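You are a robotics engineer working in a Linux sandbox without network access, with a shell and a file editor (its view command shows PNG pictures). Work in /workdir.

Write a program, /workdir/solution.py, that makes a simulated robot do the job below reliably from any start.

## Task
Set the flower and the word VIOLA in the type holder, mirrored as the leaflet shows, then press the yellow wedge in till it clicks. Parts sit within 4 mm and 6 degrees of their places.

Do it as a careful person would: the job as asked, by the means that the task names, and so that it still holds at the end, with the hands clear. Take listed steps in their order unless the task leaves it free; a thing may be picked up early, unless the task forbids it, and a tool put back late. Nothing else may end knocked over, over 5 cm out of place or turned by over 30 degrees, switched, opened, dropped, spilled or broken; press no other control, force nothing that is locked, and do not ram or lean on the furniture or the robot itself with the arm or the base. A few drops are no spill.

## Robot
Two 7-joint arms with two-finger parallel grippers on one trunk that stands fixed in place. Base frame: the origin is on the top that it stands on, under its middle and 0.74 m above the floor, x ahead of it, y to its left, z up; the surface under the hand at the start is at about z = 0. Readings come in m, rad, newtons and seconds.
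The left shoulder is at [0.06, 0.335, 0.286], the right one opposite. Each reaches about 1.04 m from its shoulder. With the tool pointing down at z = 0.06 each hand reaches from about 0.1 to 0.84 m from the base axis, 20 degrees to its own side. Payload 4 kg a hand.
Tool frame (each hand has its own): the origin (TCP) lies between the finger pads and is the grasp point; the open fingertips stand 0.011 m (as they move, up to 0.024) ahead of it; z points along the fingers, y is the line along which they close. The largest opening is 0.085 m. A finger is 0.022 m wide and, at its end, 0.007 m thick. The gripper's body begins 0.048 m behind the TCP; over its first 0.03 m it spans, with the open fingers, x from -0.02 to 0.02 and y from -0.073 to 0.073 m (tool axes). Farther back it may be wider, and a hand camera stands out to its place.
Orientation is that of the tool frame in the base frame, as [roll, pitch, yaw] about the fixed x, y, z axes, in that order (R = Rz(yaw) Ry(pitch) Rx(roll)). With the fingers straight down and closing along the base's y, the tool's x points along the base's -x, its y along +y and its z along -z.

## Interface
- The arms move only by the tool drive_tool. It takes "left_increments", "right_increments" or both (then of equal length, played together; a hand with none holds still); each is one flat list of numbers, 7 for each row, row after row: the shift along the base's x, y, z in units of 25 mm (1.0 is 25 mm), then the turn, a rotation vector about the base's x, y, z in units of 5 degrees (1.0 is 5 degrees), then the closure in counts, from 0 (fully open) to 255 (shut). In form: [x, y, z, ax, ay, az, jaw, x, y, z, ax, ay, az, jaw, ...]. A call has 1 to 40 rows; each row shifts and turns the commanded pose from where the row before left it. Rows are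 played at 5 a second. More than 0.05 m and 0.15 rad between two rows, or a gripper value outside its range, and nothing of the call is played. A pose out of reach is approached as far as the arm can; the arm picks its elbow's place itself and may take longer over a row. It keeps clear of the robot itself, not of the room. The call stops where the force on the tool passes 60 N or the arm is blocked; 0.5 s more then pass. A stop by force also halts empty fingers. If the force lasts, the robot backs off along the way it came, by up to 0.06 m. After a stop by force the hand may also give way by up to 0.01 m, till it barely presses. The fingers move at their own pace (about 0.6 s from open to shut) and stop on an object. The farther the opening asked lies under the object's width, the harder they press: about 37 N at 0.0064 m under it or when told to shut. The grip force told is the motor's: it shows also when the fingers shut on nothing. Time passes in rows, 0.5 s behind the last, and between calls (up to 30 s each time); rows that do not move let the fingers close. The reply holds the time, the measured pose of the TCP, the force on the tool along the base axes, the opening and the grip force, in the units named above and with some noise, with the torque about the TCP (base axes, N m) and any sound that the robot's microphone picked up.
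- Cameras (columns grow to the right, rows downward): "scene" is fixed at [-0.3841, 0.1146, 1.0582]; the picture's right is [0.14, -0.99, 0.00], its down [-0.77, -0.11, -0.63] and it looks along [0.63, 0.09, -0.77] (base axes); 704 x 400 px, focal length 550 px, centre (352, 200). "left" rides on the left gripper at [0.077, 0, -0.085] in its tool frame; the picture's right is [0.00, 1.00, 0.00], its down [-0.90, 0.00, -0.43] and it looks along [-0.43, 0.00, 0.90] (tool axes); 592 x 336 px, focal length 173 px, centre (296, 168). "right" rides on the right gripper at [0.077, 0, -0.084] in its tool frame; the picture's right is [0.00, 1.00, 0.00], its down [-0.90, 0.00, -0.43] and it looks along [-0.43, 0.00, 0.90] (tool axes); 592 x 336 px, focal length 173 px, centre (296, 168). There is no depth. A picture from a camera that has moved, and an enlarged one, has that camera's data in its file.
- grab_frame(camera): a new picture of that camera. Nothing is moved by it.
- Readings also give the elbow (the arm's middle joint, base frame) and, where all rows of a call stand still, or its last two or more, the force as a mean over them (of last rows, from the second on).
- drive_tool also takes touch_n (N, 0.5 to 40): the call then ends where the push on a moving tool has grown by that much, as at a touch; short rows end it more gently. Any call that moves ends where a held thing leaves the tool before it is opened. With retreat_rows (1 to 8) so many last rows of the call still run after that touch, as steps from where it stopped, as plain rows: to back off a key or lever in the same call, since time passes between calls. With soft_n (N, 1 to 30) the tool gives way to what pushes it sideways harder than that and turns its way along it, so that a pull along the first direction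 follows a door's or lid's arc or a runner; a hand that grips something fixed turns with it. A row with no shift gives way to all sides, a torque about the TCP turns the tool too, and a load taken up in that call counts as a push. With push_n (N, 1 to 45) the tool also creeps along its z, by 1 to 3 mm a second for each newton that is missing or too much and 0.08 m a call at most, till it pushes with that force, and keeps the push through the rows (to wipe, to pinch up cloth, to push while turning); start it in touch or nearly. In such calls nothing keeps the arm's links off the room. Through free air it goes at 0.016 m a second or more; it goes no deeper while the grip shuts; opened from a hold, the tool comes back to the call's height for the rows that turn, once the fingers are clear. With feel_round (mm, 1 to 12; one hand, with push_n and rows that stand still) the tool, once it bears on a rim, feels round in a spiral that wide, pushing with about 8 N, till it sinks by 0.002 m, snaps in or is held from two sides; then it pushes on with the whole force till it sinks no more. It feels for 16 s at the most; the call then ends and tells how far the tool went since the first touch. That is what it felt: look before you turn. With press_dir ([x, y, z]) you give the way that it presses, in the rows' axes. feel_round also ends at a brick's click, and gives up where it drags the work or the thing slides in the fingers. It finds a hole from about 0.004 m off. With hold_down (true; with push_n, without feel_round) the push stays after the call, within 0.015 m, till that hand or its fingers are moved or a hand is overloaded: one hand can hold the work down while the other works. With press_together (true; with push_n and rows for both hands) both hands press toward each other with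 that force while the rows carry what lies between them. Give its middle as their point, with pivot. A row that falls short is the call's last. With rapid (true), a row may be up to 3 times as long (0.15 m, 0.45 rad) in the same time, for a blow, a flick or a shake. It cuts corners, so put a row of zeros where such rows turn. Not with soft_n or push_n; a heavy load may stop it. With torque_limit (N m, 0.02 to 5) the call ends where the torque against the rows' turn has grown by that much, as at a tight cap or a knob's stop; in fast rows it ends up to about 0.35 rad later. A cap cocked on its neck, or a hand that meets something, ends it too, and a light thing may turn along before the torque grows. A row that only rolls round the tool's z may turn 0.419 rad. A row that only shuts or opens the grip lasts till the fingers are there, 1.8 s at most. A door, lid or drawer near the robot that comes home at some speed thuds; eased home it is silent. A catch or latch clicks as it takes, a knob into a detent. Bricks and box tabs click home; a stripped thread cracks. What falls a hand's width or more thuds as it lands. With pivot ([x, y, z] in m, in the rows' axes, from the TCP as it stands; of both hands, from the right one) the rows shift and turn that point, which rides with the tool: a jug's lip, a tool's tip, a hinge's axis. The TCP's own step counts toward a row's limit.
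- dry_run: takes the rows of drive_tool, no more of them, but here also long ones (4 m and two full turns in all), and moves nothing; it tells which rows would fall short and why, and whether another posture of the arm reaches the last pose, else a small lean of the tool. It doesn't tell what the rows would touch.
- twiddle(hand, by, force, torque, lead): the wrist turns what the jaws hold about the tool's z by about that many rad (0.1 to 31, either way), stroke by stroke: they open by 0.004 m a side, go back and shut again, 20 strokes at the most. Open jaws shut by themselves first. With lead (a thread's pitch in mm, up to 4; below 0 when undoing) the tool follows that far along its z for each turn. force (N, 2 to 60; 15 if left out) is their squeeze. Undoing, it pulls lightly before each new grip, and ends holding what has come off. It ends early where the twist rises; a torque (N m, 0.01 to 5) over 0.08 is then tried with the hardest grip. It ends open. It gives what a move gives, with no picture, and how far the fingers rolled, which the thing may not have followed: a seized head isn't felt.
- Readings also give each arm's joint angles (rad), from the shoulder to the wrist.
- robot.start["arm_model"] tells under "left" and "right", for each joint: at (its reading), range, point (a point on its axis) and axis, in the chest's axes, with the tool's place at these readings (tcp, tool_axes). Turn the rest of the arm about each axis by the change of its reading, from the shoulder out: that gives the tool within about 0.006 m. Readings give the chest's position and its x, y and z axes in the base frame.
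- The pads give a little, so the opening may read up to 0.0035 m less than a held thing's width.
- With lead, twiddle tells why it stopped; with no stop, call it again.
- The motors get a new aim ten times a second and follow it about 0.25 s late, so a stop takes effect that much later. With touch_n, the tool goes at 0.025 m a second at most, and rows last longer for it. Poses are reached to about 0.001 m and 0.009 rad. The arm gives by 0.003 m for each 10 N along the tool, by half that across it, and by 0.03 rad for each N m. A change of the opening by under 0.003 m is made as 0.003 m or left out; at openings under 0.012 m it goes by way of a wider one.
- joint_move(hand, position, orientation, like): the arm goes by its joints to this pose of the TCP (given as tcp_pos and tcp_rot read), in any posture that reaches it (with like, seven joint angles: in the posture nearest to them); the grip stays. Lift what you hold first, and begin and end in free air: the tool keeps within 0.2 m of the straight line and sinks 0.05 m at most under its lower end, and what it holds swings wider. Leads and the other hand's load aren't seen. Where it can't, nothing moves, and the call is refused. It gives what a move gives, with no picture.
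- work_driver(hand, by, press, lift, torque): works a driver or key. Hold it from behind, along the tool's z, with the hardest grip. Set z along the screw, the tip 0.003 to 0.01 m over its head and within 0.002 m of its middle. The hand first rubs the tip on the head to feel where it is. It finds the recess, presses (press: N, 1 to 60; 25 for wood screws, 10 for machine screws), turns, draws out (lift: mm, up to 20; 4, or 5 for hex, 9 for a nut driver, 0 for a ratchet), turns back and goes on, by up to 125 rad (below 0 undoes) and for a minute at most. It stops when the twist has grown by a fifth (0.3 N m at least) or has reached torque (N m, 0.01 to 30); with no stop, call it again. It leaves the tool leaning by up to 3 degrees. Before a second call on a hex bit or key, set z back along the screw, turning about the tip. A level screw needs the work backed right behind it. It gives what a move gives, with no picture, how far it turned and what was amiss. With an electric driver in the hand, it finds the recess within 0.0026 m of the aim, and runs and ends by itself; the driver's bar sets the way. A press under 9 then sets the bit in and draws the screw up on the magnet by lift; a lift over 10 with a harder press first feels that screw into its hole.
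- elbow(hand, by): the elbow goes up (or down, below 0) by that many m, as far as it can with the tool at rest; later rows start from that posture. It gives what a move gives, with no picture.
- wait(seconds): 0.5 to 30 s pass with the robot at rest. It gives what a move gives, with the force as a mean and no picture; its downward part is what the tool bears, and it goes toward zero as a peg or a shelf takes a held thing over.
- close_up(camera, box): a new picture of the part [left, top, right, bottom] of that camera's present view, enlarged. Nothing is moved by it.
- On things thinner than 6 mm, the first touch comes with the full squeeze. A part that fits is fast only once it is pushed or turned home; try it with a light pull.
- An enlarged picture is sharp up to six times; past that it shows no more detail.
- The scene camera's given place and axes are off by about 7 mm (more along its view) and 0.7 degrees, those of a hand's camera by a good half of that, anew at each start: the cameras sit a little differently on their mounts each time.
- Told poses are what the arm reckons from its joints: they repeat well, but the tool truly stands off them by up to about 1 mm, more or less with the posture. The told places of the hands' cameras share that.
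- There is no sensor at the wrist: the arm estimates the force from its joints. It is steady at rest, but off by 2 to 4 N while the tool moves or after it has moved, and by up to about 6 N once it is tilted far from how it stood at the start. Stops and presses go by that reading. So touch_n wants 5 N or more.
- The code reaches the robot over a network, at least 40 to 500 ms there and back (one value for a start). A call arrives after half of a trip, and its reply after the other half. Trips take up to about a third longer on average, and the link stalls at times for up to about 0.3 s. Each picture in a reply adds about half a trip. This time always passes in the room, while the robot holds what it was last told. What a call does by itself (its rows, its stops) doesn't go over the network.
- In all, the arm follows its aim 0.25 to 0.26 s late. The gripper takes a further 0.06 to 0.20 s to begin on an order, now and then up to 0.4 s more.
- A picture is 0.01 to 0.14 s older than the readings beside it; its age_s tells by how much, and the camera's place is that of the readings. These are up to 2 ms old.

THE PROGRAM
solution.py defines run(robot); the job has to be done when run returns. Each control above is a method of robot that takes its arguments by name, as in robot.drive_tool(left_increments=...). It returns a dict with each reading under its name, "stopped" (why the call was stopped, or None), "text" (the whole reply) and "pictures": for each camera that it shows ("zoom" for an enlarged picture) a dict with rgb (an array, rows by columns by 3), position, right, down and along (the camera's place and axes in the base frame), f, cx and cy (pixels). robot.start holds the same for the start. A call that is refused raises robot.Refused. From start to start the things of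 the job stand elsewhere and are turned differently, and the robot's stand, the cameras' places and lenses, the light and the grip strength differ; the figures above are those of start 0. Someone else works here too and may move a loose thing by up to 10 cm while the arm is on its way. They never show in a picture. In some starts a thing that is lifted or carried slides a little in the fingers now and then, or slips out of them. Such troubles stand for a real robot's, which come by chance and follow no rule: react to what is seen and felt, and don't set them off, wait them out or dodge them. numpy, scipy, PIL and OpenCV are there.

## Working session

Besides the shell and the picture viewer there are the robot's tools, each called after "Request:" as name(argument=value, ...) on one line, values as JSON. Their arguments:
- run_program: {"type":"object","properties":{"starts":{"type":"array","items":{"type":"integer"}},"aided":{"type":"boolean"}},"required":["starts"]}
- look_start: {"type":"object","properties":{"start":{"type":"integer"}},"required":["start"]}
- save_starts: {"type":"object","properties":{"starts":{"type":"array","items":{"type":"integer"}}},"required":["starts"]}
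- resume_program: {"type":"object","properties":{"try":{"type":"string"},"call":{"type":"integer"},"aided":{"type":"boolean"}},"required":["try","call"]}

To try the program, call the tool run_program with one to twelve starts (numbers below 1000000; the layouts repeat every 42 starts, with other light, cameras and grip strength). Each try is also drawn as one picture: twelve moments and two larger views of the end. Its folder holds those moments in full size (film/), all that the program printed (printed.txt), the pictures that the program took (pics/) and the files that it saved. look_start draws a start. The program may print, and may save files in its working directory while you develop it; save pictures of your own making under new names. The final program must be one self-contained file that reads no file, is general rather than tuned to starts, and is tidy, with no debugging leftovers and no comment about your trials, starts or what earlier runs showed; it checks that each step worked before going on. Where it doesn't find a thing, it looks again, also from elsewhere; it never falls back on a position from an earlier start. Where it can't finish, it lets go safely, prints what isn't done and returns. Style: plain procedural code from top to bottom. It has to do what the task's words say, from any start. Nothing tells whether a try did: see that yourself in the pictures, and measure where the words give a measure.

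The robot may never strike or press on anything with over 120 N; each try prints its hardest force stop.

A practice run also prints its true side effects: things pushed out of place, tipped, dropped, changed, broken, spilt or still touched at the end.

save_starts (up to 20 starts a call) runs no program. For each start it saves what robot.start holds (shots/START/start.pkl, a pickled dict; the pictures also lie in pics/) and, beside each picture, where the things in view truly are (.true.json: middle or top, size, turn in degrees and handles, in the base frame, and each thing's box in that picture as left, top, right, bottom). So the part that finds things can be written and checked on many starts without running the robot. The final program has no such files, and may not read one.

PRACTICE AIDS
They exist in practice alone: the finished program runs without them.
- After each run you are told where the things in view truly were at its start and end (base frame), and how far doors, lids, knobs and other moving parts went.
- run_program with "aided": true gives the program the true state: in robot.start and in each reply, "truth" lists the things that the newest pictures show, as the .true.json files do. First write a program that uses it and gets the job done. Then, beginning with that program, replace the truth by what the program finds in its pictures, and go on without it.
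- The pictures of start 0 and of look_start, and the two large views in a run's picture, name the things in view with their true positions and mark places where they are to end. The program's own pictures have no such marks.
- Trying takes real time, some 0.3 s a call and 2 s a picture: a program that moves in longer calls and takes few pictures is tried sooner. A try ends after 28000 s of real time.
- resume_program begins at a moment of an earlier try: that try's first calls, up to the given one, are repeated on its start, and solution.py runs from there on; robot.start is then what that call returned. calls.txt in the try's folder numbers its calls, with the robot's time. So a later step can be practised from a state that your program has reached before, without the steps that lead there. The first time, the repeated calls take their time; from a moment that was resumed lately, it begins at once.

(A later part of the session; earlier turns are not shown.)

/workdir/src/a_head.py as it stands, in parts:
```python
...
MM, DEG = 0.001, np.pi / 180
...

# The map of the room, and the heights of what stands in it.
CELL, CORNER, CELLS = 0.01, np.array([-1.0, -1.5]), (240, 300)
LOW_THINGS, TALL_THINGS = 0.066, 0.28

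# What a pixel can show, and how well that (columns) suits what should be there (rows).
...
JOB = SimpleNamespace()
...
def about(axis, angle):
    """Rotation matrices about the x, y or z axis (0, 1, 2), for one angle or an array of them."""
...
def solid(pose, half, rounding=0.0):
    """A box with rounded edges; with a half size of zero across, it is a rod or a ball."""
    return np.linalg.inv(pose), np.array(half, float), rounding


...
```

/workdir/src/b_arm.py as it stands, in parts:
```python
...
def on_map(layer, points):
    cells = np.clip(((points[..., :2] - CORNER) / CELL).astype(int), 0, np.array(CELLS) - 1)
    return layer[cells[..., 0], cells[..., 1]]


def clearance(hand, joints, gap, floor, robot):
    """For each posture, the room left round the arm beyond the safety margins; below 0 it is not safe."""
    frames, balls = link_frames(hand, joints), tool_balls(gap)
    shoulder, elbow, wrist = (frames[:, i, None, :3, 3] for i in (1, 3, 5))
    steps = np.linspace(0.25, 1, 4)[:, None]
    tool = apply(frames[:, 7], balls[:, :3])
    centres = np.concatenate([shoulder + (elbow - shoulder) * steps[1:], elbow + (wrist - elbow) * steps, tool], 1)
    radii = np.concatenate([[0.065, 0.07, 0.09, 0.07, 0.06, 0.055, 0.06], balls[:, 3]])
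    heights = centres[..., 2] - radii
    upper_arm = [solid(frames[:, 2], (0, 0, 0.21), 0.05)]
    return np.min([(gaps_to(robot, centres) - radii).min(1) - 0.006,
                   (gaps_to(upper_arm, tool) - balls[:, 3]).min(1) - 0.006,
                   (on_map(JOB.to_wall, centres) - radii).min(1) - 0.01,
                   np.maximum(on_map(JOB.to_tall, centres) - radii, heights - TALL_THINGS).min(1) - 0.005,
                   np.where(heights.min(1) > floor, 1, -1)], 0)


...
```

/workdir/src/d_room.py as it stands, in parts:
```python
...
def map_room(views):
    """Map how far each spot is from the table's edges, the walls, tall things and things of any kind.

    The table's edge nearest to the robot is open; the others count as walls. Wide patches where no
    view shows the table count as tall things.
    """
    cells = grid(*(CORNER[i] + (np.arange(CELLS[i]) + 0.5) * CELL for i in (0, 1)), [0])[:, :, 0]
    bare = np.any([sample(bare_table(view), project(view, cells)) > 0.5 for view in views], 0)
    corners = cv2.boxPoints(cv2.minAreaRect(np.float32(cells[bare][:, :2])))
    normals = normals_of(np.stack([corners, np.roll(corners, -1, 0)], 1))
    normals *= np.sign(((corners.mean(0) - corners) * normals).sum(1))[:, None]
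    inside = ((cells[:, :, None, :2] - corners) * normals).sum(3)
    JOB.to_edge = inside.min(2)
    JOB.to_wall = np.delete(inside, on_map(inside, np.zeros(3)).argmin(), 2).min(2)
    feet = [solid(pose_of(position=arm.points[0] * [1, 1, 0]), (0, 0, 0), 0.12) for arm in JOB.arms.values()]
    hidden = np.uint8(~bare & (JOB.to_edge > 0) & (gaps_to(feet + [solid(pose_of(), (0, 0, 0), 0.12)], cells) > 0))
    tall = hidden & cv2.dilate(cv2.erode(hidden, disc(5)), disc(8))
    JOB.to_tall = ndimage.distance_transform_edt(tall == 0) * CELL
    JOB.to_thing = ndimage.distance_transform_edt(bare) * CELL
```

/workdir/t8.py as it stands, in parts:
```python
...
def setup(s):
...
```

```bash
cd /workdir && cat src/f_holder.py src/g_search.py src/h_plan.py
```

```text
# ---------------------------------------------------------------- finding the holder

def holder_solids(margin=0.0):
    """The holder's plate and its four walls."""
    boxes = [((0, 0, 7.5), (99, 35, 7.5)), ((0, 19.5, 21), (79, 4, 5.5)), ((0, -19.5, 21), (79, 4, 5.5)),
             ((73.5, 0, 21), (5.5, 15, 5.5)), ((-73.5, 0, 21), (5.5, 15, 5.5))]
    return [] if JOB.holder is None else [
        solid(JOB.holder @ pose_of(position=np.array(middle) * MM), np.array(half) * MM, margin) for middle, half in boxes]


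def holder_edges():
    """The edges of the holder's walls, brass stop and plate: along it (x from, x to, y, z) and across it (x, y, z)."""
    along = [(-100, 100, 23.6, 26.7), (-100, 100, 25, 16), (-85, 85, 15.7, 27), (-85, 85, 14.3, 16), (68, 79.3, 14.6, 27),
             (-125, 125, 35.3, 15.8), (-125, 125, 35.5, 1.9)]
    across = [(68.3, 17, 27), (79.1, 17, 27), (-68.8, 17, 27), (-79.7, 26, 27), (99.1, 42, 15.8), (-99.1, 42, 15.8)]
    return np.concatenate([pieces((start, side * y, z), (end, side * y, z), int((end - start) / 18) + 1)
                           for start, end, y, z in along for side in (-1, 1)]
                          + [pieces((x, -y, z), (x, y, z), 4) for x, y, z in across]) * MM


def fit_holder(view, shift, turns, solids=()):
    """Lay the holder on a picture, up to this shift and by one of these turns from where it was; tells whether it fits.

    The brass stop, the white dot and the parts already set give the rough place, the edges the exact one.
    """
    def shown(points):
        return in_sight(view, apply(JOB.holder, points) + 0.5 * MM * UP, holder_solids() + list(solids))

    start = pose_of(about(2, np.arctan2(JOB.holder[1, 0], JOB.holder[0, 0])), JOB.holder[:3, 3] * [1, 1, 0])
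    size, steps = pixel_size(view, start[:3, 3]), np.arange(-shift, shift + 0.1 * MM, 1 * MM)
    trials = start @ pose_of(about(2, turns)[:, None], grid(steps, steps, [0]).reshape(-1, 3)).reshape(-1, 4, 4)
    tops = [apply(pose, grid([0], (-0.011, 0.011), [HALF[name][2] + RELIEF]).reshape(-1, 3)) for name, pose in JOB.set.items()]
    marks = [(np.vstack([grid((70, 77), (-12, 0, 12), [RIM / MM]).reshape(-1, 3) * MM, *tops]), np.isin(materials(view), WARM)),
             (grid((87, 91), (-2, 2), [17]).reshape(-1, 3) * MM, view.rgb.min(2) > 1.5 * np.median(view.rgb.min(2)))]
    hits = sum(sample(mask, project(view, apply(trials, points[shown(points)]))).sum(1) for points, mask in marks)
    likely, edges = trials[hits > hits.max() - 1.5], holder_edges()
    JOB.holder = likely[len(likely) // 2]
    edges = edges[shown(edges.mean(1))]
    rough = best_on_edges(view, edges, likely, max(0.8 * MM / size, 1))
    pose, share = fit_edges(view, edges, rough, np.array([2, 2, 1, 4, 4, 20]) * MM, 1.5 * MM / size)
    JOB.share = share, hits.max()
    JOB.holder = pose if share > 0.35 else start
    return share > 0.35 and hits.max()


def find_holder(view):
    """Seek the holder in a wide picture as a dark bar on the table, then measure it in an enlarged one."""
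    step = 5 * MM
    spots = grid(np.arange(-0.1, 0.8, step), np.arange(-0.8, 0.8, step), [FLOOR])[:, :, 0]
    pixels = project(view, spots)
    on_table = sample(materials(view) == TABLE, pixels) * (on_map(JOB.to_tall, spots) > 0)
    light = np.log(sample(view.rgb[..., 1], pixels) + 6)
    around = cv2.GaussianBlur(light * on_table, (0, 0), 10) / (cv2.GaussianBlur(on_table, (0, 0), 10) + 1e-3)
    dark = np.float32(np.clip(around - light, -0.4, 0.4) * on_table)
    offsets, yaws = grid(*[np.arange(-24, 25) * step] * 2, [0])[:, :, 0], np.arange(0, 180, 4) * DEG
    scores = np.array([cv2.filter2D(dark, -1, np.float32((np.abs(offsets @ about(2, yaw)) < (0.1, 0.036, 1)).all(2)))
                       for yaw in yaws])
    which, row, column = np.unravel_index(scores.argmax(), scores.shape)
    before, JOB.holder = JOB.holder, pose_of(about(2, yaws[which]), spots[row, column] * [1, 1, 0])
    close = look_at(view.hand, JOB.holder[:3, 3], 0.42)
    turns = np.arange(-8, 9, 2) * DEG
    if fit_holder(close, 28 * MM, np.r_[turns, turns + np.pi]) > 5 and fit_holder(close, 2 * MM, turns / 8):
        return True
    JOB.holder = before
    return False
# ---------------------------------------------------------------- finding the parts

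def resting_turns():
    """The ways to lie on the table: upright, on each of the four sides, upside down."""
    return [np.eye(3), about(1, -90 * DEG), about(0, 90 * DEG), about(0, np.pi), about(1, 90 * DEG), about(0, -90 * DEG)]


def strangers(view):
    """Where a picture shows wood or yellow that no known part accounts for: (point, whether yellow)."""
    size = view.pose[2, 3] / view.f
    seen = materials(view)
    known = cv2.dilate(sketch_known(np.zeros(seen.shape, np.uint8), view), disc(int(4 * MM / size) + 1))
    rest = cv2.morphologyEx(np.uint8(np.isin(seen, WARM) & (known == 0)), cv2.MORPH_OPEN, disc(int(3 * MM / size)))
    _, labels, stats, middles = cv2.connectedComponentsWithStats(rest)
    beside_table = np.unique(labels[cv2.dilate(bare_table(view), disc(int(5 * MM / size) + 3)) > 0])
    found = []
    for label in sorted(beside_table[beside_table > 0], key=lambda label: -stats[label, cv2.CC_STAT_AREA]):
        blob = labels == label
        depth = cv2.distanceTransform(np.uint8(blob), cv2.DIST_L2, 3)
        core = np.argwhere(depth >= 0.7 * depth.max())[:, ::-1]
        pixel = core[np.linalg.norm(core - middles[label], axis=1).argmin()] + 0.5
        point = on_plane(view, pixel, 13 * MM * UP)
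        slant = abs(between(view.pose, pose_of(position=point))[2, 3]) / np.linalg.norm(point - view.pose[:3, 3])
        area = blob.sum() * pixel_size(view, point) ** 2 * slant / MM ** 2
        if 120 < area < 5000 and pixel_size(view, point) > 0 and on_map(JOB.to_edge, point) > 0.02 and on_map(JOB.to_tall, point) > 0:
            found.append((point, np.mean(seen[blob] == YELLOW) > 0.4))
    return found


def support_under(point):
    """The height of what a part at this point rests on."""
    x, y, _ = np.abs(apply(np.linalg.inv(JOB.holder), point)[0]) / MM
    return FLOOR if x < 62 and y < 5 else RIM if x < 80 and y < 24 else FLOOR if x < 100 and y < 35 else 0


def identify(view, point, yellow):
    """Note which part lies at a point of a close picture, if any does."""
    blocks, turns = [name for name in WIDTHS if name not in JOB.set], resting_turns()
    rounds = [[('wedge', turn) for turn in turns[:4]]] if yellow else [
        [(name, turns[0]) for name in blocks], [(name, turn) for name in blocks if name not in JOB.places for turn in turns[1:]]]
    supports = {support_under(on_plane(view, project(view, point), (height + 13 * MM) * UP) + shift)
                for height in (0, RIM) for shift in grid(*[(-8 * MM, 0, 8 * MM)] * 2, [0]).reshape(-1, 3)}
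    for kinds in filter(None, rounds):
        fits = [(*recognise(view, point, kinds, support), support) for support in supports]
        fits = [fit for fit in fits if support_under(fit[2][:3, 3]) == fit[3]]
        if fits:
            _, name, pose, _ = max(fits, key=lambda fit: fit[0])
            if agreement(view, name, pose) > 0.55:
                JOB.places[name] = pose
                return True
    return False


def identify_round(view, middle, radius):
    """Note all unknown parts that a close picture shows round a point."""
    tried = []
    for _ in range(8):
        fresh = [(point, yellow) for point, yellow in strangers(view) if np.linalg.norm(point - middle) < radius
                 and all(np.linalg.norm(point - old) > 8 * MM for old in tried)]
        if not fresh:
            return
        tried.append(fresh[0][0])
        identify(view, *fresh[0])


def scan(view, wanted=lambda point: True):
    """Look closely at each thing in a wide picture that is not yet accounted for."""
    for point, _ in strangers(view):
        if wanted(point) and apart(JOB.holder, pose_of(position=point))[0] < 0.7:
            identify_round(look_at(view.hand, point, 0.14), point, 0.04)


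def lookouts():
    """Take the hands to one lookout after the other, and give a wide picture from each."""
    for posture, hand in product(LOOKOUTS, HANDS):
        if park(other_hand(hand)) and travel(hand, posture):
            yield look(hand)


def survey():
    """Calibrate the cameras, map the room, and find the holder and the parts."""
    for hand in HANDS:
        rise(hand, 0.36)
    views = []
    for hand in HANDS + HANDS:
        park(hand)
    for hand in HANDS:
        calibrated = calibrate(hand)
        views.append(look(hand))
        if not travel(hand, LOOKOUTS[0]) or not (calibrated or calibrate(hand)):
            raise Trouble(f'the {hand} camera cannot be calibrated')
        views.append(look(hand))
        learn_tint(views[-1])
    map_room(views)
    views = views[1::2]
    if not any(find_holder(view) for view in views) and not any(find_holder(view) for view in lookouts()):
        raise Trouble('the type holder is not to be seen')
    for view in views:
        if apart(view.tool, tool_pose(view.hand))[0] < 0.01:
            scan(view, lambda point: view.hand == 'right' or point[1] > 0)


def search(name, hand):
    """Find a part whose place is not known: from where the hand is, then from the lookouts."""
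    if name not in JOB.places and hand:
        scan(look(hand))
    views = lookouts()
    while name not in JOB.places:
        view = next(views, None)
        if view is None:
            raise Trouble(f'the {name} is not to be seen')
        scan(view)
# ---------------------------------------------------------------- planning a move

def slot_of(name):
    """Where a part is to end, in the holder's frame; the wedge goes into the middle of what is left."""
    face = STOP - sum(2 * HALF[other][0] for other in LINE[:LINE.index(name)])
    return pose_of(position=((face - STOP) / 2 if name == 'wedge' else face - HALF[name][0], 0, FLOOR + HALF[name][2]))


def twins(name, pose):
    """The poses that look the same as this one."""
    return [pose, pose @ pose_of(about(2, np.pi))] if name in REVERSIBLE else [pose]


def turns_needed(pose):
    """How many quarter turns a part is from standing upright."""
    return round(1 - pose[2, 2])


@lru_cache(maxsize=None)
def grips_of(name):
    """The ways to hold a part, each with the tool's pose in the part's frame.

    The pads stay clear of any face that the part may rest on. In a grip that is to set the part,
    they also stay above the holder's walls and off the neighbour.
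    """
    half, grips = HALF[name], []
    for across, angle, flip in product((1, 0), np.arange(0, 360, 10) * DEG, (0, np.pi)):
        rotation = about(2, (1 - across) * np.pi / 2) @ about(1, angle) @ about(2, flip)
        tip, (sin, _, cos) = 6 * MM * rotation[:, 2], rotation[:, 2] * [1, 1, -1]
        for down in np.vstack([np.eye(3), -np.eye(3)]):
            if down @ rotation[:, 2] > np.cos(51 * DEG):
                tip -= down * max(tip @ down + PAD * abs(down @ rotation[:, 0]) + 2 * MM - abs(down @ half), 0)
        sets = across == 1 and cos > np.cos(31 * DEG)
        if sets:
            overhang = PAD * cos + 11.5 * MM * max(-sin, 0) / cos
            tip = np.array([0 if name == LINE[0] else min(half[0] - 1 * MM - overhang, 0), 0, 12.5 * MM + PAD * abs(sin) - half[2]])
        pose = pose_of(rotation, tip - TIP * rotation[:, 2])
        pad = apply(pose, grid(np.arange(-10.5, 11), [0], np.arange(-10, 23)).reshape(-1, 3) * MM)
        area = (np.abs(pad) < half).all(1).sum()
        if area > 35:
            grips.append(SimpleNamespace(pose=pose, width=2 * half[across], sets=sets, cost=max(130 - area, 0) / 80))
    return grips


def suits(grip, pose):
    """Whether a grip comes from above, with level jaws, when the part lies so."""
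    _, sideways, upward = pose[2, :3] @ grip.pose[:3, :3]
    return abs(sideways) < 0.1 and -upward > np.cos(51.5 * DEG)


def obstacles(name):
    return [part_solid(*part) for part in known_parts() if part[0] != name] + holder_solids(-1.5 * MM)


def finger_room(name, tool, gap):
    """How near the gripper comes to other things on its way straight down to a pose."""
    balls = tool_balls(gap)
    centres = apply(tool, balls[:, :3]) + np.arange(0, 0.04, 0.006)[:, None, None] * UP
    return (gaps_to(obstacles(name), centres) - balls[:, 3]).min()


def stance(hand, name, pose, grip):
    """The postures, with their costs, from which a hand can come straight down on a part; or None."""
    low, gap = pose @ grip.pose, grip.width + PLAY
    if any(hand == who and np.less(apart(low, where), (0.012, 5 * DEG)).all() for who, where in JOB.barred):
        return None
    room = finger_room(name, low, gap)
    high = postures(hand, shifted(low, HOVER * UP)) if room > 1.5 * MM and apply(low, BODY_BALLS[1:, :3])[:, 2].min() > 0.035 else []
    if len(high) == 0:
        return None
    down, there = settle(hand, settle(hand, high, shifted(low, HOVER / 2 * UP))[0], low)
    both = np.vstack([high, down])
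    slack = joint_room(hand, both).reshape(2, -1).min(0)
    free = clearance(hand, both, gap, -1, JOB.parked[other_hand(hand)]).reshape(2, -1).min(0)
    good = there & (slack > 0.06) & (free > 0) & (np.abs(down - high).max(1) < 0.6)
    lean = np.arccos(np.clip(-low[2, 2], -1, 1)) * (1.5 if low[2, 0] < 0 else 1)
    shoulder, elbow = link_frames(hand, down)[:, (1, 3), 2, 3].T
    costs = (4 * np.maximum(0.3 - slack, 0) + 30 * np.maximum(0.03 - free, 0) - 2 * (elbow - shoulder - 0.42)
             + lean + grip.cost + 150 * max(6 * MM - room, 0) * (not (grip.sets and pose[2, 3] > 0.025)))
    return SimpleNamespace(hand=hand, grip=grip, pose=pose, joints=high[good], costs=costs[good]) if good.any() else None


def link(pick, drop):
    """The cheapest move made of a stance to take a part and one to put it down."""
    costs = ((pick.costs + 0.1 * np.abs(pick.joints - joints_of(pick.hand)).sum(1))[:, None] + drop.costs
             + 0.15 * np.abs(pick.joints[:, None] - drop.joints).sum(2))
    i, j = np.unravel_index(costs.argmin(), costs.shape)
    return SimpleNamespace(hand=pick.hand, grip=pick.grip, start=pick.pose, goal=drop.pose, first=pick.joints[i],
                           second=drop.joints[j], cost=costs[i, j], sets=False)


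def picks(name, pose, wanted):
    """The stances for taking a part, with the hands and grips that are wanted."""
    for hand, grip, twin in product(HANDS, grips_of(name), twins(name, pose)):
        if (grip.sets or twin is pose) and suits(grip, twin) and wanted(hand, grip):
            yield from filter(None, [stance(hand, name, twin, grip)])


def righter_rests(grip, pose):
    return [turn for turn in resting_turns() if turns_needed(turn) < turns_needed(pose) and suits(grip, turn)]


def free_spots(name, near):
    """Spots of bare table with room all round, the handiest first."""
    spots = grid(np.arange(0.2, 0.61, 0.05), np.arange(-0.5, 0.51, 0.05), [0]).reshape(-1, 3)
    room = np.min([gaps_to(obstacles(name), spots), on_map(JOB.to_thing, spots) + 0.03, on_map(JOB.to_tall, spots) - 0.05,
                   on_map(JOB.to_edge, spots)], 0)
    detour = np.linalg.norm(spots - near, axis=1) + np.linalg.norm(spots - JOB.holder[:3, 3], axis=1)
    return spots[room > 0.07][np.argsort((detour + 2 * np.abs(spots[:, 0] - 0.38))[room > 0.07])]


def drops(name, pick, rests, spot):
    """The moves that take a part to a spot of the table, resting in one of the given ways."""
    for rest, yaw in product(rests, np.arange(0, 360, 30) * DEG):
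        pose = pose_of(about(2, yaw) @ rest, spot + height_of(name, rest) * UP)
        drop = stance(pick.hand, name, pose, pick.grip)
        if drop:
            yield link(pick, drop)


def plan(name):
    """The next move of a part: to its slot if that can be done, else to a spot from where it can go on."""
    def useful(pose):
        if turns_needed(pose):
            return picks(name, pose, lambda hand, grip: righter_rests(grip, pose))
        return picks(name, pose, lambda hand, grip: seats.get((hand, id(grip))))

    start, slot = JOB.places[name], JOB.holder @ slot_of(name)
    seats = {(hand, id(grip)): stance(hand, name, slot, grip) for hand in HANDS for grip in grips_of(name) if grip.sets}
    if not any(seats.values()):
        raise Trouble(f'the place of the {name} is out of reach')
    ways = list(useful(start))
    if ways and not turns_needed(start):
        move = min((link(pick, seats[pick.hand, id(pick.grip)]) for pick in ways), key=lambda move: move.cost)
        move.sets = True
        return move
    for ways in (ways, picks(name, start, lambda hand, grip: True)):
        ways, options = sorted(ways, key=lambda pick: pick.costs.min())[:6], []
        for spot in free_spots(name, start[:3, 3])[:30:2]:
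            moves = [move for pick in ways for move in drops(name, pick, righter_rests(pick.grip, start) or [
                turn for turn in resting_turns() if turn[2] @ pick.pose[2, :3] > 0.9], spot)]
            for move in sorted(moves, key=lambda move: move.cost)[:12]:
                options += [(move.cost + pick.costs.min() + (0 if turns_needed(move.goal) else seats[pick.hand, id(pick.grip)].costs.min()), move)
                            for pick in useful(move.goal)]
            if len({id(move) for _, move in options}) > 12:
                break
        if options:
            return min(options, key=lambda option: option[0])[1]
    raise Trouble(f'the {name} is out of reach')
```

```bash
cd /workdir && cat src/i_work.py src/z_dev.py dev.py t8.py tools.py
```

```text
# ---------------------------------------------------------------- handling the parts

def holding():
    """Whether the part is still between the fingers."""
    return JOB.held is not None and abs(gap_of(JOB.held.hand) - JOB.held.grip.width) < 5 * MM


def approach(hand, posture, low):
    """Take a hand to its posture over a pose; where it cannot get there and down, that pose is barred to it."""
    if park(other_hand(hand)) and travel(hand, posture) and in_reach(hand, low):
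        return True
    if JOB.held is None or holding():
        JOB.barred.append((hand, low))
    return False


def look_again(hand, name):
    """Measure a part and its neighbours anew from close by; tells whether the part is still there."""
    middle = JOB.places.pop(name)[:3, 3]
    near = {other: JOB.places.pop(other) for other, pose in list(JOB.places.items()) if np.linalg.norm(pose[:3, 3] - middle) < 0.065}
    identify_round(look_at(hand, middle, 0.17), middle, 0.07)
    JOB.places = {**near, **JOB.places}
    return name in JOB.places


def take(name, move):
    """Pick a part up as planned, unless it lies otherwise than was thought."""
    hand, gap = move.hand, move.grip.width + PLAY
    set_jaws(hand, gap)
    if not approach(hand, move.first, move.start @ move.grip.pose) or not look_again(hand, name):
        return False
    pose = min(twins(name, JOB.places[name]), key=lambda twin: apart(twin, move.start)[1])
    low = pose @ move.grip.pose
    if np.greater(apart(pose, move.start), (0.012, 10 * DEG)).any() or finger_room(name, low, gap) < 1 * MM:
        return False
    drive(hand, shifted(low, 0.032 * UP))
    if drive(hand, low, 5 * MM, touch_n=7) < 3 * MM:
        set_jaws(hand, 0)
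        JOB.held = SimpleNamespace(hand=hand, name=name, grip=move.grip, pose=between(tool_pose(hand), pose))
    if holding():
        del JOB.places[name]
    else:
        JOB.held = None
        set_jaws(hand, gap)
    rise(hand, low[2, 3] + HOVER)
    return holding()


def measure_held():
    """See how the held part sits between the pads, since it may have slid."""
    held = JOB.held
    view = look_at(held.hand, (tool_pose(held.hand) @ held.pose)[:3, 3], 0.075)
    middle, eye = held.pose[:3, 3], JOB.mounts[held.hand][:3, 3]
    ray = (middle - eye) / np.linalg.norm(middle - eye)
    guesses = [(held.name, view.tool @ pose_of(about(1, pitch) @ held.pose[:3, :3], middle + depth * ray))
               for pitch in np.arange(-40, 41, 5) * DEG for depth in np.arange(-3, 10, 3) * MM]
    best = between(view.tool, matches(view, apply(view.tool, middle)[0], guesses, 10 * MM, 0.5 * MM)[0][2])
    across = np.abs(held.grip.pose[:3, 1])
    pose, share = fit_part(view, held.name, view.tool @ best, np.r_[3 * MM - 2 * MM * across, 0.01 + 0.1 * across])
    JOB.share = share, agreement(view, held.name, pose), between(held.pose, between(view.tool, pose))
    if agreement(view, held.name, pose) > 0.55:
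        held.pose = between(view.tool, pose)


def lower(goal):
    """Bring the held part straight down to a pose until it bears on something; tells how far above the pose it is."""
    hand, low = JOB.held.hand, goal @ np.linalg.inv(JOB.held.pose)
    drive(hand, shifted(low, 0.034 * UP))
    if holding():
        drive(hand, shifted(low, -5 * MM * UP), 3 * MM, touch_n=6)
    return tool_pose(hand)[2, 3] - low[2, 3]


def release():
    """Open the jaws a little and lift the hand clear."""
    hand = JOB.held.hand
    set_jaws(hand, JOB.held.grip.width + PLAY)
    JOB.held = None
    rise(hand, tool_pose(hand)[2, 3] + HOVER)


def set_down(move):
    """Put the held part on the table as planned; tells whether that was done."""
    name = JOB.held.name
    if not approach(move.hand, move.second, move.goal @ move.grip.pose) or not holding():
        return False
    measure_held()
    height = lower(move.goal)
    if holding() and height < 5 * MM:
        release()
        JOB.places[name] = move.goal
        return True
    JOB.barred.append((move.hand, move.goal @ move.grip.pose))
    rise(move.hand, (move.goal @ move.grip.pose)[2, 3] + HOVER)
    return False


def put_aside():
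    """Put the held part on any free spot of the table."""
    hand, name, grip = JOB.held.hand, JOB.held.name, JOB.held.grip
    here = SimpleNamespace(hand=hand, grip=grip, pose=None, joints=joints_of(hand)[None], costs=np.zeros(1))
    rests = sorted((turn for turn in resting_turns() if suits(grip, turn)), key=lambda turn: turn[2] @ grip.pose[:3, 2])[:1]
    for spot in free_spots(name, tool_pose(hand)[:3, 3])[:24:3]:
        move = min(drops(name, here, rests, spot), key=lambda move: move.cost, default=None)
        if not holding() or (move and set_down(move)):
            return


def check_holder(hand):
    """Measure the holder anew from above it; tells whether it is where it was."""
    solids = [part_solid(JOB.held.name, tool_pose(hand) @ JOB.held.pose)] if holding() else []
    view = look(hand, (136, 55, 456, 237))
    return fit_holder(view, 6 * MM, np.arange(-2, 3) * DEG, solids)


def seat(move):
    """Lower the held part into the channel and slide it up to its neighbour; tells whether it was left there."""
    hand, name, slot = move.hand, JOB.held.name, slot_of(JOB.held.name)
    if not approach(hand, move.second, move.goal @ move.grip.pose):
        return False
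    face = min([STOP] + [pose[0, 3] - HALF[other][0] for other, pose in JOB.set.items()])
    entry = (face - STOP) / 2 if name == 'wedge' else min(face - HALF[name][0], slot[0, 3]) - STANDOFF
    for sideways in (0, 0, 1.5 * MM, -1.5 * MM):
        if not holding():
            return False
        measure_held()
        if not check_holder(hand):
            JOB.doubt = True
            return False
        tips = apply(np.linalg.inv(JOB.held.pose), np.array([(-PAD, 0, TIP), (PAD, 0, TIP)]))
        if tips[:, 2].min() + HALF[name][2] < 11 * MM or (JOB.set and tips[:, 0].max() > HALF[name][0] + 1.5 * MM):
            return False
        JOB.clicked = False
        height = lower(JOB.holder @ shifted(slot, (entry - slot[0, 3], sideways, 0)))
        if holding() and height < (8 * MM if name == 'wedge' else 4 * MM):
            if name != 'wedge':
                drive(hand, shifted(tool_pose(hand), 0.7 * MM * UP))
                drive(hand, shifted(JOB.aims[hand], (slot[0, 3] - entry + 3 * MM) * JOB.holder[:3, 0]), 0.8 * MM, touch_n=6)
            release()
            JOB.places[name] = JOB.holder @ slot
            return True
        rise(hand, (move.goal @ move.grip.pose)[2, 3] + HOVER)
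    return False


def misfit(name, pose):
    """How far a part in the holder's frame is off its slot, as a share of what is allowed."""
    return min(np.divide(apart(twin, slot_of(name)), (3 * MM, 4.5 * DEG)).max() for twin in twins(name, pose))


def measure_set(view, name):
    """The pose, in the holder's frame, of a part that should be in its slot; None if it is not."""
    slot = JOB.holder @ slot_of(name)
    guesses = [(name, slot @ pose_of(about(2, turn))) for turn in ([0] if name in REVERSIBLE else [0, np.pi])]
    best = matches(view, slot[:3, 3], guesses, 5 * MM, 0.4 * MM)[0][2]
    best[:3, 3] = on_plane(view, project(view, best[:3, 3]), slot[:3, 3])
    pose, share = fit_part(view, name, best, np.array([2, 0.5, 0.5, 10, 10, 20]) * MM)
    JOB.share = share, agreement(view, name, pose), between(slot, pose)
    return between(JOB.holder, pose) if agreement(view, name, pose) > 0.45 and misfit(name, between(JOB.holder, pose)) < 1 else None


def set_part(name):
    """Move a part, and move it again as long as needed, till it is seen in its slot."""
    hand = None
    for _ in range(14):
        if JOB.doubt:
            if not any(find_holder(view) for view in lookouts()):
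                raise Trouble('the type holder is not to be seen')
            JOB.doubt = False
        search(name, hand)
        move = plan(name)
        hand = move.hand
        if take(name, move) and (seat(move) if move.sets else set_down(move)) and move.sets:
            del JOB.places[name]
            pose = measure_set(look_at(hand, move.goal[:3, 3], 0.12), name)
            if pose is not None:
                JOB.set[name] = pose
                return hand
        if holding():
            put_aside()
        if holding():
            break
        JOB.held = None
    raise Trouble(f'the {name} could not be set')


def press_wedge(hand):
    """Press on the wedge with the shut fingers, harder each time, till it clicks."""
    top = JOB.holder @ shifted(JOB.set['wedge'], HALF['wedge'][2] * UP)
    for force in (20, 28, 36, 40):
        set_jaws(hand, 0)
        rotation = JOB.aims[hand][:3, :3]
        lowest = TIP * rotation[:, 2] - PAD * np.clip(10 * rotation[2, 0], -1, 1) * rotation[:, 0]
        touch = pose_of(rotation, top[:3, 3] - 1 * MM * top[:3, 0] - lowest)
        drive(hand, shifted(touch, 0.01 * UP))
        drive(hand, shifted(touch, -0.025 * UP), 2 * MM, touch_n=force)
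        rise(hand, touch[2, 3] + 0.02)
        if JOB.clicked:
            return
    raise Trouble('the wedge did not click')


def inspect():
    """Look at the finished line from above; gives the parts that are not seen in their slots."""
    wrong = list(LINE)
    for view in lookouts():
        close = look_at(view.hand, JOB.holder[:3, 3], 0.38)
        if fit_holder(close, 8 * MM, np.arange(-2, 3) * DEG):
            poses = JOB.set
            for name in list(wrong):
                JOB.set = {other: pose for other, pose in poses.items() if other != name}
                if measure_set(close, name) is not None:
                    wrong.remove(name)
            JOB.set = poses
            return wrong
    return wrong


def let_go():
    """Put down whatever is still held and take both hands away."""
    if holding():
        put_aside()
    if holding():
        hand = JOB.held.hand
        drive(hand, shifted(JOB.aims[hand], -JOB.aims[hand][2, 3] * UP), 5 * MM, touch_n=6)
        release()
    for hand in HANDS + HANDS:
        park(hand)
    for hand in HANDS:
        set_jaws(hand, OPEN)


def run(robot):
    start = robot.start
    vars(JOB).update(robot=robot, reading=start, closure=dict.fromkeys(HANDS, 0), mounts=dict.fromkeys(HANDS, MOUNT), tints={},
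                     arms={hand: read_arm(start['arm_model'][hand], start['chest position']) for hand in HANDS},
                     to_wall=np.ones(CELLS), to_tall=-np.ones(CELLS), holder=None, doubt=False, places={}, set={}, barred=[],
                     held=None, clicked=False)
    JOB.aims = {hand: tool_pose(hand) for hand in HANDS}
    JOB.parked = {hand: robot_solids(hand, PARK) for hand in HANDS}
    try:
        survey()
        for name in LINE:
            hand = set_part(name)
        press_wedge(hand)
        wrong = inspect()
        print('Not seen in place: ' + ', '.join(wrong) if wrong else 'The line is set and the wedge has clicked.')
    except Trouble as trouble:
        print(f'Not done, because {trouble}. Still to set: {", ".join(name for name in LINE if name not in JOB.set) or "nothing"}.')
    let_go()

# ================= DEV ONLY
import pickle as _pk, time as _tm
_LOG=[]; _OUT=None
def dbg(*a):
    if _OUT: print('%6.1f'%JOB.reading['t'],*a,file=_OUT,flush=True)
def _wrap(name,show=None):
    f=globals()[name]
    def g(*a,**k):
        t=_tm.process_time(); r=f(*a,**k)
        if show:
            try: dbg(name,show(r,*a,**k),'cpu %.1f'%(_tm.process_time()-t) if _tm.process_time()-t>1 else '')
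            except Exception as e: dbg(name,'dbgerr',repr(e))
        return r
    globals()[name]=g
def _ps(T):
    if T is None: return None
    return '(%.1f %.1f %.1f|%.1f %.1f %.1f)'%(*(T[:3,3]*1000),*Rotation.from_matrix(T[:3,:3]).as_euler('xyz',degrees=True))
def _look(r,hand,box=None):
    r.truth=_TR.copy(); r.t=JOB.reading['t']; r.gap=gap_of(hand); r.name='%d%s'%(len(_LOG),hand[0]); r.ctx={k:_pk.loads(_pk.dumps(getattr(JOB,k,None))) for k in ('places','holder','seated')}; _LOG.append(r); return r.name
_TR={}
class _Rob:
    def __init__(s,r): s._r=r
    def __getattr__(s,n):
        f=getattr(s._r,n)
        if n in('start','Refused'): return f
        def g(**k):
            try: r=f(**k)
            except s._r.Refused as e: dbg('REFUSED',n,e); raise
            if 'truth' in r and r.get('pictures'): _TR.clear(); _TR.update({t['name']:t for t in r['truth']})
            ex=[l[:170] for l in r['text'].split('\n') if 'joints allow' not in l and 'times; it has' not in l and 'every row is' not in l and 'changed by as much' not in l and l and not l.startswith(('left_','right_','t:','chest','truth'))]
            if ex: dbg('   TEXT',n,ex)
            if n=='joint_move':
                dq=np.array(r[k['hand']+'_joint angles'])-k['like']
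                if np.abs(dq).max()>0.15: dbg('   DQ',dq.round(2))
            return r
        return g
_wrap('look',_look)
_wrap('drive',lambda r,h,goal,*a,**k:(h[0],_ps(goal),'err',((tool_pose(h)-goal)[:3,3]*1000).round(1).tolist(),'F',JOB.reading[h+'_contact_force'],'gap',gap_of(h),'STOP' if JOB.reading['stopped'] else '',k))
_wrap('travel',lambda r,h,q:(h[0],r,q.round(2).tolist(),_ps(tool_pose(h))))
_wrap('route',lambda r,h,q:None if r is None else len(r))
_wrap('calibrate',lambda r,h:(h,r,_ps(between(MOUNT,JOB.mounts[h]))))
exec(globals().get('_EXTRA',''))
_run=run
def run(robot):
    global _OUT
    _OUT=open('out.txt','w')
    try: _run(_Rob(robot))
    finally: _pk.dump((_LOG,robot.start,{k:v for k,v in vars(JOB).items() if k!='robot'}),open('log.pkl','wb'))
import glob,pickle,sys,time
from tools import *
def src(*names):
    return ''.join(open('/workdir/src/'+n+'.py').read() for n in names)
ALL=sorted(os.path.basename(f)[:-3] for f in glob.glob('/workdir/src/[a-w]_*.py'))
exec(compile(src(*ALL),'prog','exec'))
S13=(0,1,4,7,9,10,11,12,24,25,28,29)
NM={'flower block':'flower','yellow wedge':'wedge',**{f'letter {c.lower()} block':c for c in 'VIOLATF'}}
def ps(T):
    if T is None: return None
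    return '(%.1f %.1f %.1f|%.1f %.1f %.1f)'%(*(T[:3,3]*1000),*Rotation.from_matrix(T[:3,:3]).as_euler('xyz',degrees=True))
def true_pose(t):
    c=np.array(t['centre']); R=about(2,t['yaw']*DEG)
    if 'wedge' in t['name']: return pose_of(R@about(1,-90*DEG),[c[0],c[1],0.008])
    if 'holder' in t['name']: return pose_of(R,[c[0],c[1],0])
    return pose_of(R,[c[0],c[1],0.012])
def restore(run):
    L,st,J=log(run); vars(JOB).clear(); vars(JOB).update(J); JOB.robot=SimpleNamespace(start=st); return L
from t3 import *
import dev
# offline planning on all saved layouts, with true places and a room map from the truth
L=restore('013_start4'); base=dict(vars(JOB))
cells=grid(*(CORNER[i] + (np.arange(CELLS[i]) + 0.5) * CELL for i in (0, 1)), [0])[:, :, 0]
def setup(s):
    st=load(s); T=truth(s); JOB.reading=dict(st)
    for h in HANDS: JOB.reading[h+'_joint angles']=PARK
    JOB.holder=true_pose(T['type holder']); JOB.places={NM[n]:true_pose(t) for n,t in T.items() if n in NM}; JOB.set={}; JOB.barred=[]
    JOB.parked={h:robot_solids(h,PARK) for h in HANDS}
    lf=T['leaflet']; JOB.to_tall=gaps_to([solid(pose_of(about(2,lf['yaw']*DEG),lf['centre']),np.array(lf['size'])/2+0.01)],cells)
    JOB.to_wall=np.ones(CELLS); JOB.to_edge=np.ones(CELLS); JOB.to_thing=np.ones(CELLS)
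    if s in S13:
        V=[v for v in log(f'013_start{s}')[0] if v.f<200]; JOB.tints={}; learn_tint(V[1]); learn_tint(V[3]); map_room(V)
def tilt(T): return np.degrees(np.arccos(min(1,-T[2,2])))*np.sign(T[2,0])
if __name__=='__main__':
  for s in map(int,sys.argv[1:]):
    setup(s); o=f'{s}:'; tm=0
    try:
      for name in LINE:
        if name not in JOB.places: o+=f' {name}?'; continue
        o+=f' {name[0]}'
        for k in range(4):
            t=time.time(); m=plan(name); tm=max(tm,time.time()-t)
            r=finger_room(name,m.start@m.grip.pose,m.grip.width+PLAY)*1000
            o+=f"[{m.hand[0]}{'' if m.grip.width>0.027 else 'x'} {tilt(m.start@m.grip.pose):.0f}"+(f">{tilt(m.goal@m.grip.pose):.0f}" if not m.sets else '')+(f' r{r:.0f}' if r<5 else '')+(f' c{m.cost:.0f}' if m.cost>4 else '')+']'
            JOB.reading[m.hand+'_joint angles']=m.second; JOB.reading[other_hand(m.hand)+'_joint angles']=PARK
            JOB.places[name]=m.goal
            if m.sets: del JOB.places[name]; JOB.set[name]=slot_of(name); break
    except Trouble as e: o+=' TROUBLE '+str(e)
    print(o.replace('-0','0'),'t%.0f'%tm,flush=True)
import pickle, json, numpy as np, cv2
from PIL import Image
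def load(s): return pickle.load(open(f'/workdir/shots/{s}/start.pkl','rb'))
def truth(s):
    t={}
    for c in ('scene','left','right'):
        for th in json.load(open(f'/workdir/shots/{s}/pics/000_{c}.true.json'))['things']: t[th['name']]=th
    return t
def montage(ims,cols,name,scale=1):
    h=max(i.shape[0] for i in ims); w=max(i.shape[1] for i in ims)
    rows=(len(ims)+cols-1)//cols
    M=np.zeros((rows*h,cols*w,3),np.uint8)
    for k,i in enumerate(ims):
        if i.ndim==2: i=np.dstack([i]*3)
        M[(k//cols)*h:(k//cols)*h+i.shape[0],(k%cols)*w:(k%cols)*w+i.shape[1]]=i
    if scale!=1: M=cv2.resize(M,None,fx=scale,fy=scale,interpolation=cv2.INTER_AREA if scale<1 else cv2.INTER_CUBIC)
    Image.fromarray(M).save(name)
import glob,os
def pics(run,pat='*'):
    out=[]
    for f in sorted(glob.glob(f'/workdir/runs/{run}/pics/{pat}.png')):
        d=json.load(open(f[:-4]+'.json')); d={k:(np.array(v) if isinstance(v,list) else v) for k,v in d.items()}
        d['rgb']=np.array(Image.open(f).convert('RGB')); d['name']=os.path.basename(f)[:-4]; out.append(d)
    return out
def label(p,gain=1):
    im=np.clip(p['rgb']*float(gain),0,255).astype(np.uint8).copy(); cv2.putText(im,p['name'],(3,14),0,0.5,(255,255,0),1); return im
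def proj(p,X):
    v=np.asarray(X,float)-p['position']; z=v@p['along']
    return np.stack([p['cx']+p['f']*(v@p['right'])/z,p['cy']+p['f']*(v@p['down'])/z],-1)
def ray(p,u,v):
    d=p['along']+p['right']*(u-p['cx'])/p['f']+p['down']*(v-p['cy'])/p['f']; return d/np.linalg.norm(d)
def rect(p,c,yaw,z,hx,hy,res,grid=True,gain=1.5):
    xs=np.arange(-hx,hx,res); ys=np.arange(hy,-hy,-res); X,Y=np.meshgrid(xs,ys)
    ca,sa=np.cos(yaw),np.sin(yaw)
    W=np.stack([c[0]+ca*X-sa*Y,c[1]+sa*X+ca*Y,0*X+z],-1)
    uv=proj(p,W).astype(np.float32)-0.5
    im=np.clip(cv2.remap(p['rgb'],uv[...,0],uv[...,1],cv2.INTER_CUBIC)*float(gain),0,255).astype(np.uint8)
    if grid:
        for g in np.arange(-30,31)*0.01:
            if abs(g)<hx: cv2.line(im,(int(round((g+hx)/res)),0),(int(round((g+hx)/res)),8),(255,0,255),1); cv2.putText(im,f'{g*1000:.0f}',(int((g+hx)/res)-8,20),0,0.35,(255,255,255),1)
            if abs(g)<hy: cv2.line(im,(0,int(round((hy-g)/res))),(8,int(round((hy-g)/res))),(255,0,255),1); cv2.putText(im,f'{g*1000:.0f}',(10,int((hy-g)/res)+4),0,0.35,(255,255,255),1)
    return im
def log(run): return pickle.load(open(f'/workdir/runs/{run}/log.pkl','rb'))
```

View /workdir/start0/pics/000_scene.png

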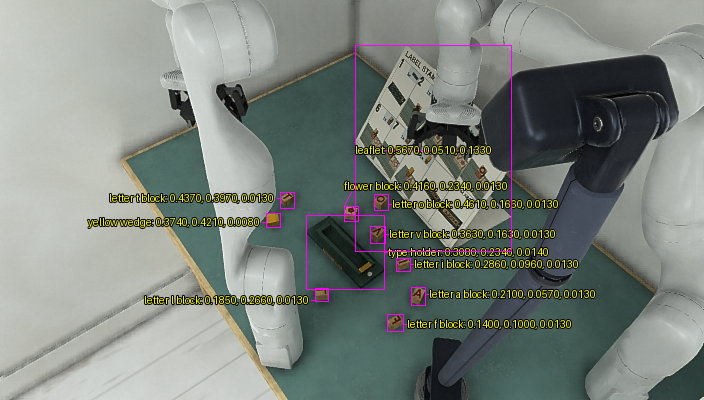

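```bash
cd /workdir && cat t3.py | head -40; ls runs; ls runs/013_start0
```

```text
from dev import *
PAL=np.array([[0,90,90],[220,170,110],[255,0,0],[255,255,0],[60,60,60]],np.uint8)
def overlay(v,name,pose,half=50,z=3):
    c=project(v,pose[:3,3]).astype(int); im=cv2.resize(np.clip(v.rgb*1.3,0,255).astype(np.uint8),None,fx=z,fy=z,interpolation=cv2.INTER_CUBIC)
    m=model_of(name)
    for e in project(v,apply(pose,m.edges.reshape(-1,3))).reshape(-1,2,2): cv2.line(im,*[tuple(np.int32((p*z-0.5)*16)) for p in e],(0,0,255),1,shift=4)
    for o in m.relief[1]: cv2.polylines(im,[np.int32((project(v,apply(pose,o))*z-0.5)*16)],True,(0,255,255),1,shift=4)
    im=cv2.copyMakeBorder(im,*[half*z]*4,0); return im[c[1]*z:(c[1]+2*half)*z,c[0]*z:(c[0]+2*half)*z]
if __name__=='__main__':
  ims=[]; rng=np.random.default_rng(0); E=[]
  kinds=[(n,np.eye(3)) for n in WIDTHS]+[('wedge',about(1,-90*DEG))]
  for s in S13:
    L=restore(f'013_start{s}'); JOB.tints={}
    V=[v for v in L if v.f<200]; learn_tint(V[1]); learn_tint(V[3]); T=truth(s); out=[]
    for v in L:
        if getattr(v,'what','') in NM:
            tp=true_pose(T[v.what]); t=time.time()
            name,pose,q=recognise(v,tp[:3,3]+np.r_[rng.normal(0,.003,2),0],kinds); t=time.time()-t
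            d=(pose-tp)[:3,3]*1000; a=apart(pose,tp)[1]/DEG
            if name in 'IO': a=min(a,180-a)
            F=JOB.fitted; nxt=[f for f in F[1:] if not(f[1]==name and (name in 'IO' or apart(f[2],pose)[1]<0.3))]
            mg=1-nxt[0][0]/F[0][0] if nxt else 1
            E.append((name,*d[:2],a,q,F[0][3],mg,t))
            if name!=NM[v.what] or a>3 or np.hypot(*d[:2])>6: print(s,v.what,name,d.round(1),round(a,1),round(q,2),[(f[1],round(f[4]*1e6),round(f[3],2)) for f in F])
            if s in (0,4,9,11): ims.append(overlay(v,name,pose,42,2))
  for n in HALF:
    A=np.array([e[1:] for e in E if e[0]==n]); print(n,'dxy rms',np.sqrt((A[:,:2]**2).mean(0)).round(1),'ang max',A[:,2].max().round(1),'q',A[:,3].min().round(2),A[:,3].mean().round(2),'share',A[:,4].min().round(2),'margin',A[:,5].min().round(3),A[:,5].mean().round(3),'t',A[:,6].mean().round(2))
  montage(ims,9,'m.png')
def hov(v,pose,z=2,gain=1.6,E=None):
    im=cv2.resize(np.clip(v.rgb*gain,0,255).astype(np.uint8),None,fx=z,fy=z,interpolation=cv2.INTER_CUBIC)
    for e in project(v,apply(pose,(holder_edges() if E is None else E).reshape(-1,3))).reshape(-1,2,2): cv2.circle(im,tuple(np.int32((e.mean(0)*z-0.5)*16)),20,(255,0,255),-1,shift=4)
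    return im
002_start1
004_start2
005_start2
006_start2
007_start12
007_start17
007_start19
008_start103
008_start145
008_start19
008_start61
009_start19
010_start0
010_start19
011_start31
012_start31
013_start0
013_start1
013_start10
013_start11
013_start12
013_start24
013_start25
013_start28
013_start29
013_start4
013_start7
013_start9
calls.txt
film
film.png
log.pkl
out.txt
pics
printed.txt
solution.py
```

```bash
cd /workdir && python - <<'E'
import re
def sub(f,a,b):
    s=open(f).read(); assert a in s,(f,a); open(f,'w').write(s.replace(a,b))
sub('src/a_head.py','''# The map of the room, and the heights of what stands in it.
CELL, CORNER, CELLS = 0.01, np.array([-1.0, -1.5]), (240, 300)
LOW_THINGS, TALL_THINGS = 0.066, 0.28
''','''# The map of the room, the heights of what stands in it, and how far at least the leaflet leans back.
CELL, CORNER, CELLS = 0.01, np.array([-1.0, -1.5]), (240, 300)
LOW_THINGS, TALL_THINGS, LEAN = 0.066, 0.28, 0.45
''')
sub('src/b_arm.py','''    upper_arm = [solid(frames[:, 2], (0, 0, 0.21), 0.05)]
''','''    upper_arm = [solid(frames[:, 2], (0, 0, 0.21), 0.05)]
    feet = centres - LEAN * np.minimum(centres[..., 2:], TALL_THINGS) * JOB.back
    to_tall = np.maximum(on_map(JOB.to_tall, centres), on_map(JOB.to_tall, feet) / np.hypot(1, LEAN))
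''')
sub('src/b_arm.py','np.maximum(on_map(JOB.to_tall, centres) - radii, heights','np.maximum(to_tall - radii, heights')
sub('src/d_room.py','''    JOB.to_edge = inside.min(2)
    JOB.to_wall = np.delete(inside, on_map(inside, np.zeros(3)).argmin(), 2).min(2)
''','''    front = on_map(inside, np.zeros(3)).argmin()
    JOB.back, JOB.to_edge, JOB.to_wall = np.append(normals[front], 0), inside.min(2), np.delete(inside, front, 2).min(2)
''')
sub('src/i_work.py','to_tall=-np.ones(CELLS), holder','to_tall=-np.ones(CELLS), back=np.zeros(3), holder')
sub('t8.py',"JOB.to_wall=np.ones(CELLS);","a=lf['yaw']*DEG; u=about(2,a)[:,1]; u=u*np.sign(u@np.array(lf['centre'])) if lf['size'][1]<lf['size'][0] else about(2,a)[:,0]*np.sign(about(2,a)[:,0]@np.array(lf['centre'])); JOB.back=u; U[s]=u; JOB.to_wall=np.ones(CELLS);")
sub('t8.py',"def setup(s):","U={}\ndef setup(s):")
sub('t8.py',"map_room(V)","map_room(V); print('back',JOB.back.round(2),U[s].round(2))")
E
OMP_NUM_THREADS=1 python t8.py 0 1 4 7 9 10 11 12 19 20 24 25 28 29
```

```text
back [ 0.71 -0.71  0.  ] [ 0.64 -0.77  0.  ]
0: f[r 0] V[r 0] I[r 0] O[r 0] L[r -10] A[r 0] w[l -40>50][l 10] t4
back [ 0.71 -0.7   0.  ] [ 0.78 -0.63  0.  ]
1: f[l 0] V[r 20] I[l 0] O[l 0] L[r 0] A[r 0] w[l 30>30][l -40>50][l 0] t5
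back [1. 0. 0.] [ 1.   -0.07  0.  ]
4: f[r 0] V[l -10] I[r 0] O[r 0] L[r 0] A[r 0] w[r 20>20][r 0>0][r 0>0][r 0>0] t2
back [ 0.71 -0.71  0.  ] [ 0.75 -0.66  0.  ]
7: f[l 20] V[l -20] I[l -10] O[l 20] L[l 30] A[l 30] w[l 50>-40][l -30] t1
back [1. 0. 0.] [ 1.   -0.03  0.  ]
9: f[l 0] V[r 0] I[l 0] O[l -20] L[l 0] A[l 0] w[l 50>-40][r 0] t5
back [1. 0. 0.] [0.98 0.19 0.  ]
10: f[r 0] V[r -30 c4] I[r 20] O[r 0] L[r 0] A[r 0] w[r 0>0][r 50>-40][r 0] t2
back [1. 0. 0.] [0.98 0.19 0.  ]
11: f[r 0] V[l 40>40][l -20] I[r 0] O[r 0] L[r 0] A[r 0] w[r 0>0][l -40>50 c4][r 0] t3
back [1. 0. 0.] [0.96 0.29 0.  ]
12: f[r 0] V[r 0] I[r 0] O[r 0] L[r -10] A[r 10] w[l -40>50][r 0] t5
19: f[l 0] V[l -20 r2] I[r 0] O[r 0] L[r 10] A[r 0] w[r -40>50 c4][l 0] t7
20: f[l 0] V[l 0] I? O[l 0] L[l 0] A[l 0] w[l 0>0][l 0>0][l 0>0][l 0>0] t2
back [ 0.71 -0.71  0.  ] [ 0.62 -0.79  0.  ]
24: f[r 0] V[l -20] I[l 0] O[l 0] L[l -10] A[r -10] w[l -40>50][l 10] t6
back [1. 0. 0.] [0.99 0.16 0.  ]
25: f[l 0] V[r 0] I[r 0] O[l 0] L[l 0] A[l 0] w[l 0>0][r -40>50][l 0] t6
back [1. 0. 0.] [ 1.   -0.03  0.  ]
28: f[r 0] V[r 0] I[r 0] O[l 30] L[r 0] A[rx 20>20][r 0] w[r 0>0][l -40>50][r 0] t6
back [1. 0. 0.] [1.   0.02 0.  ]
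29: f[l 0] V[l -10] I[l 0] O[l -30] L[l 0] A[l 20] w[r 10>10][l -40>50][l 0] t5
```

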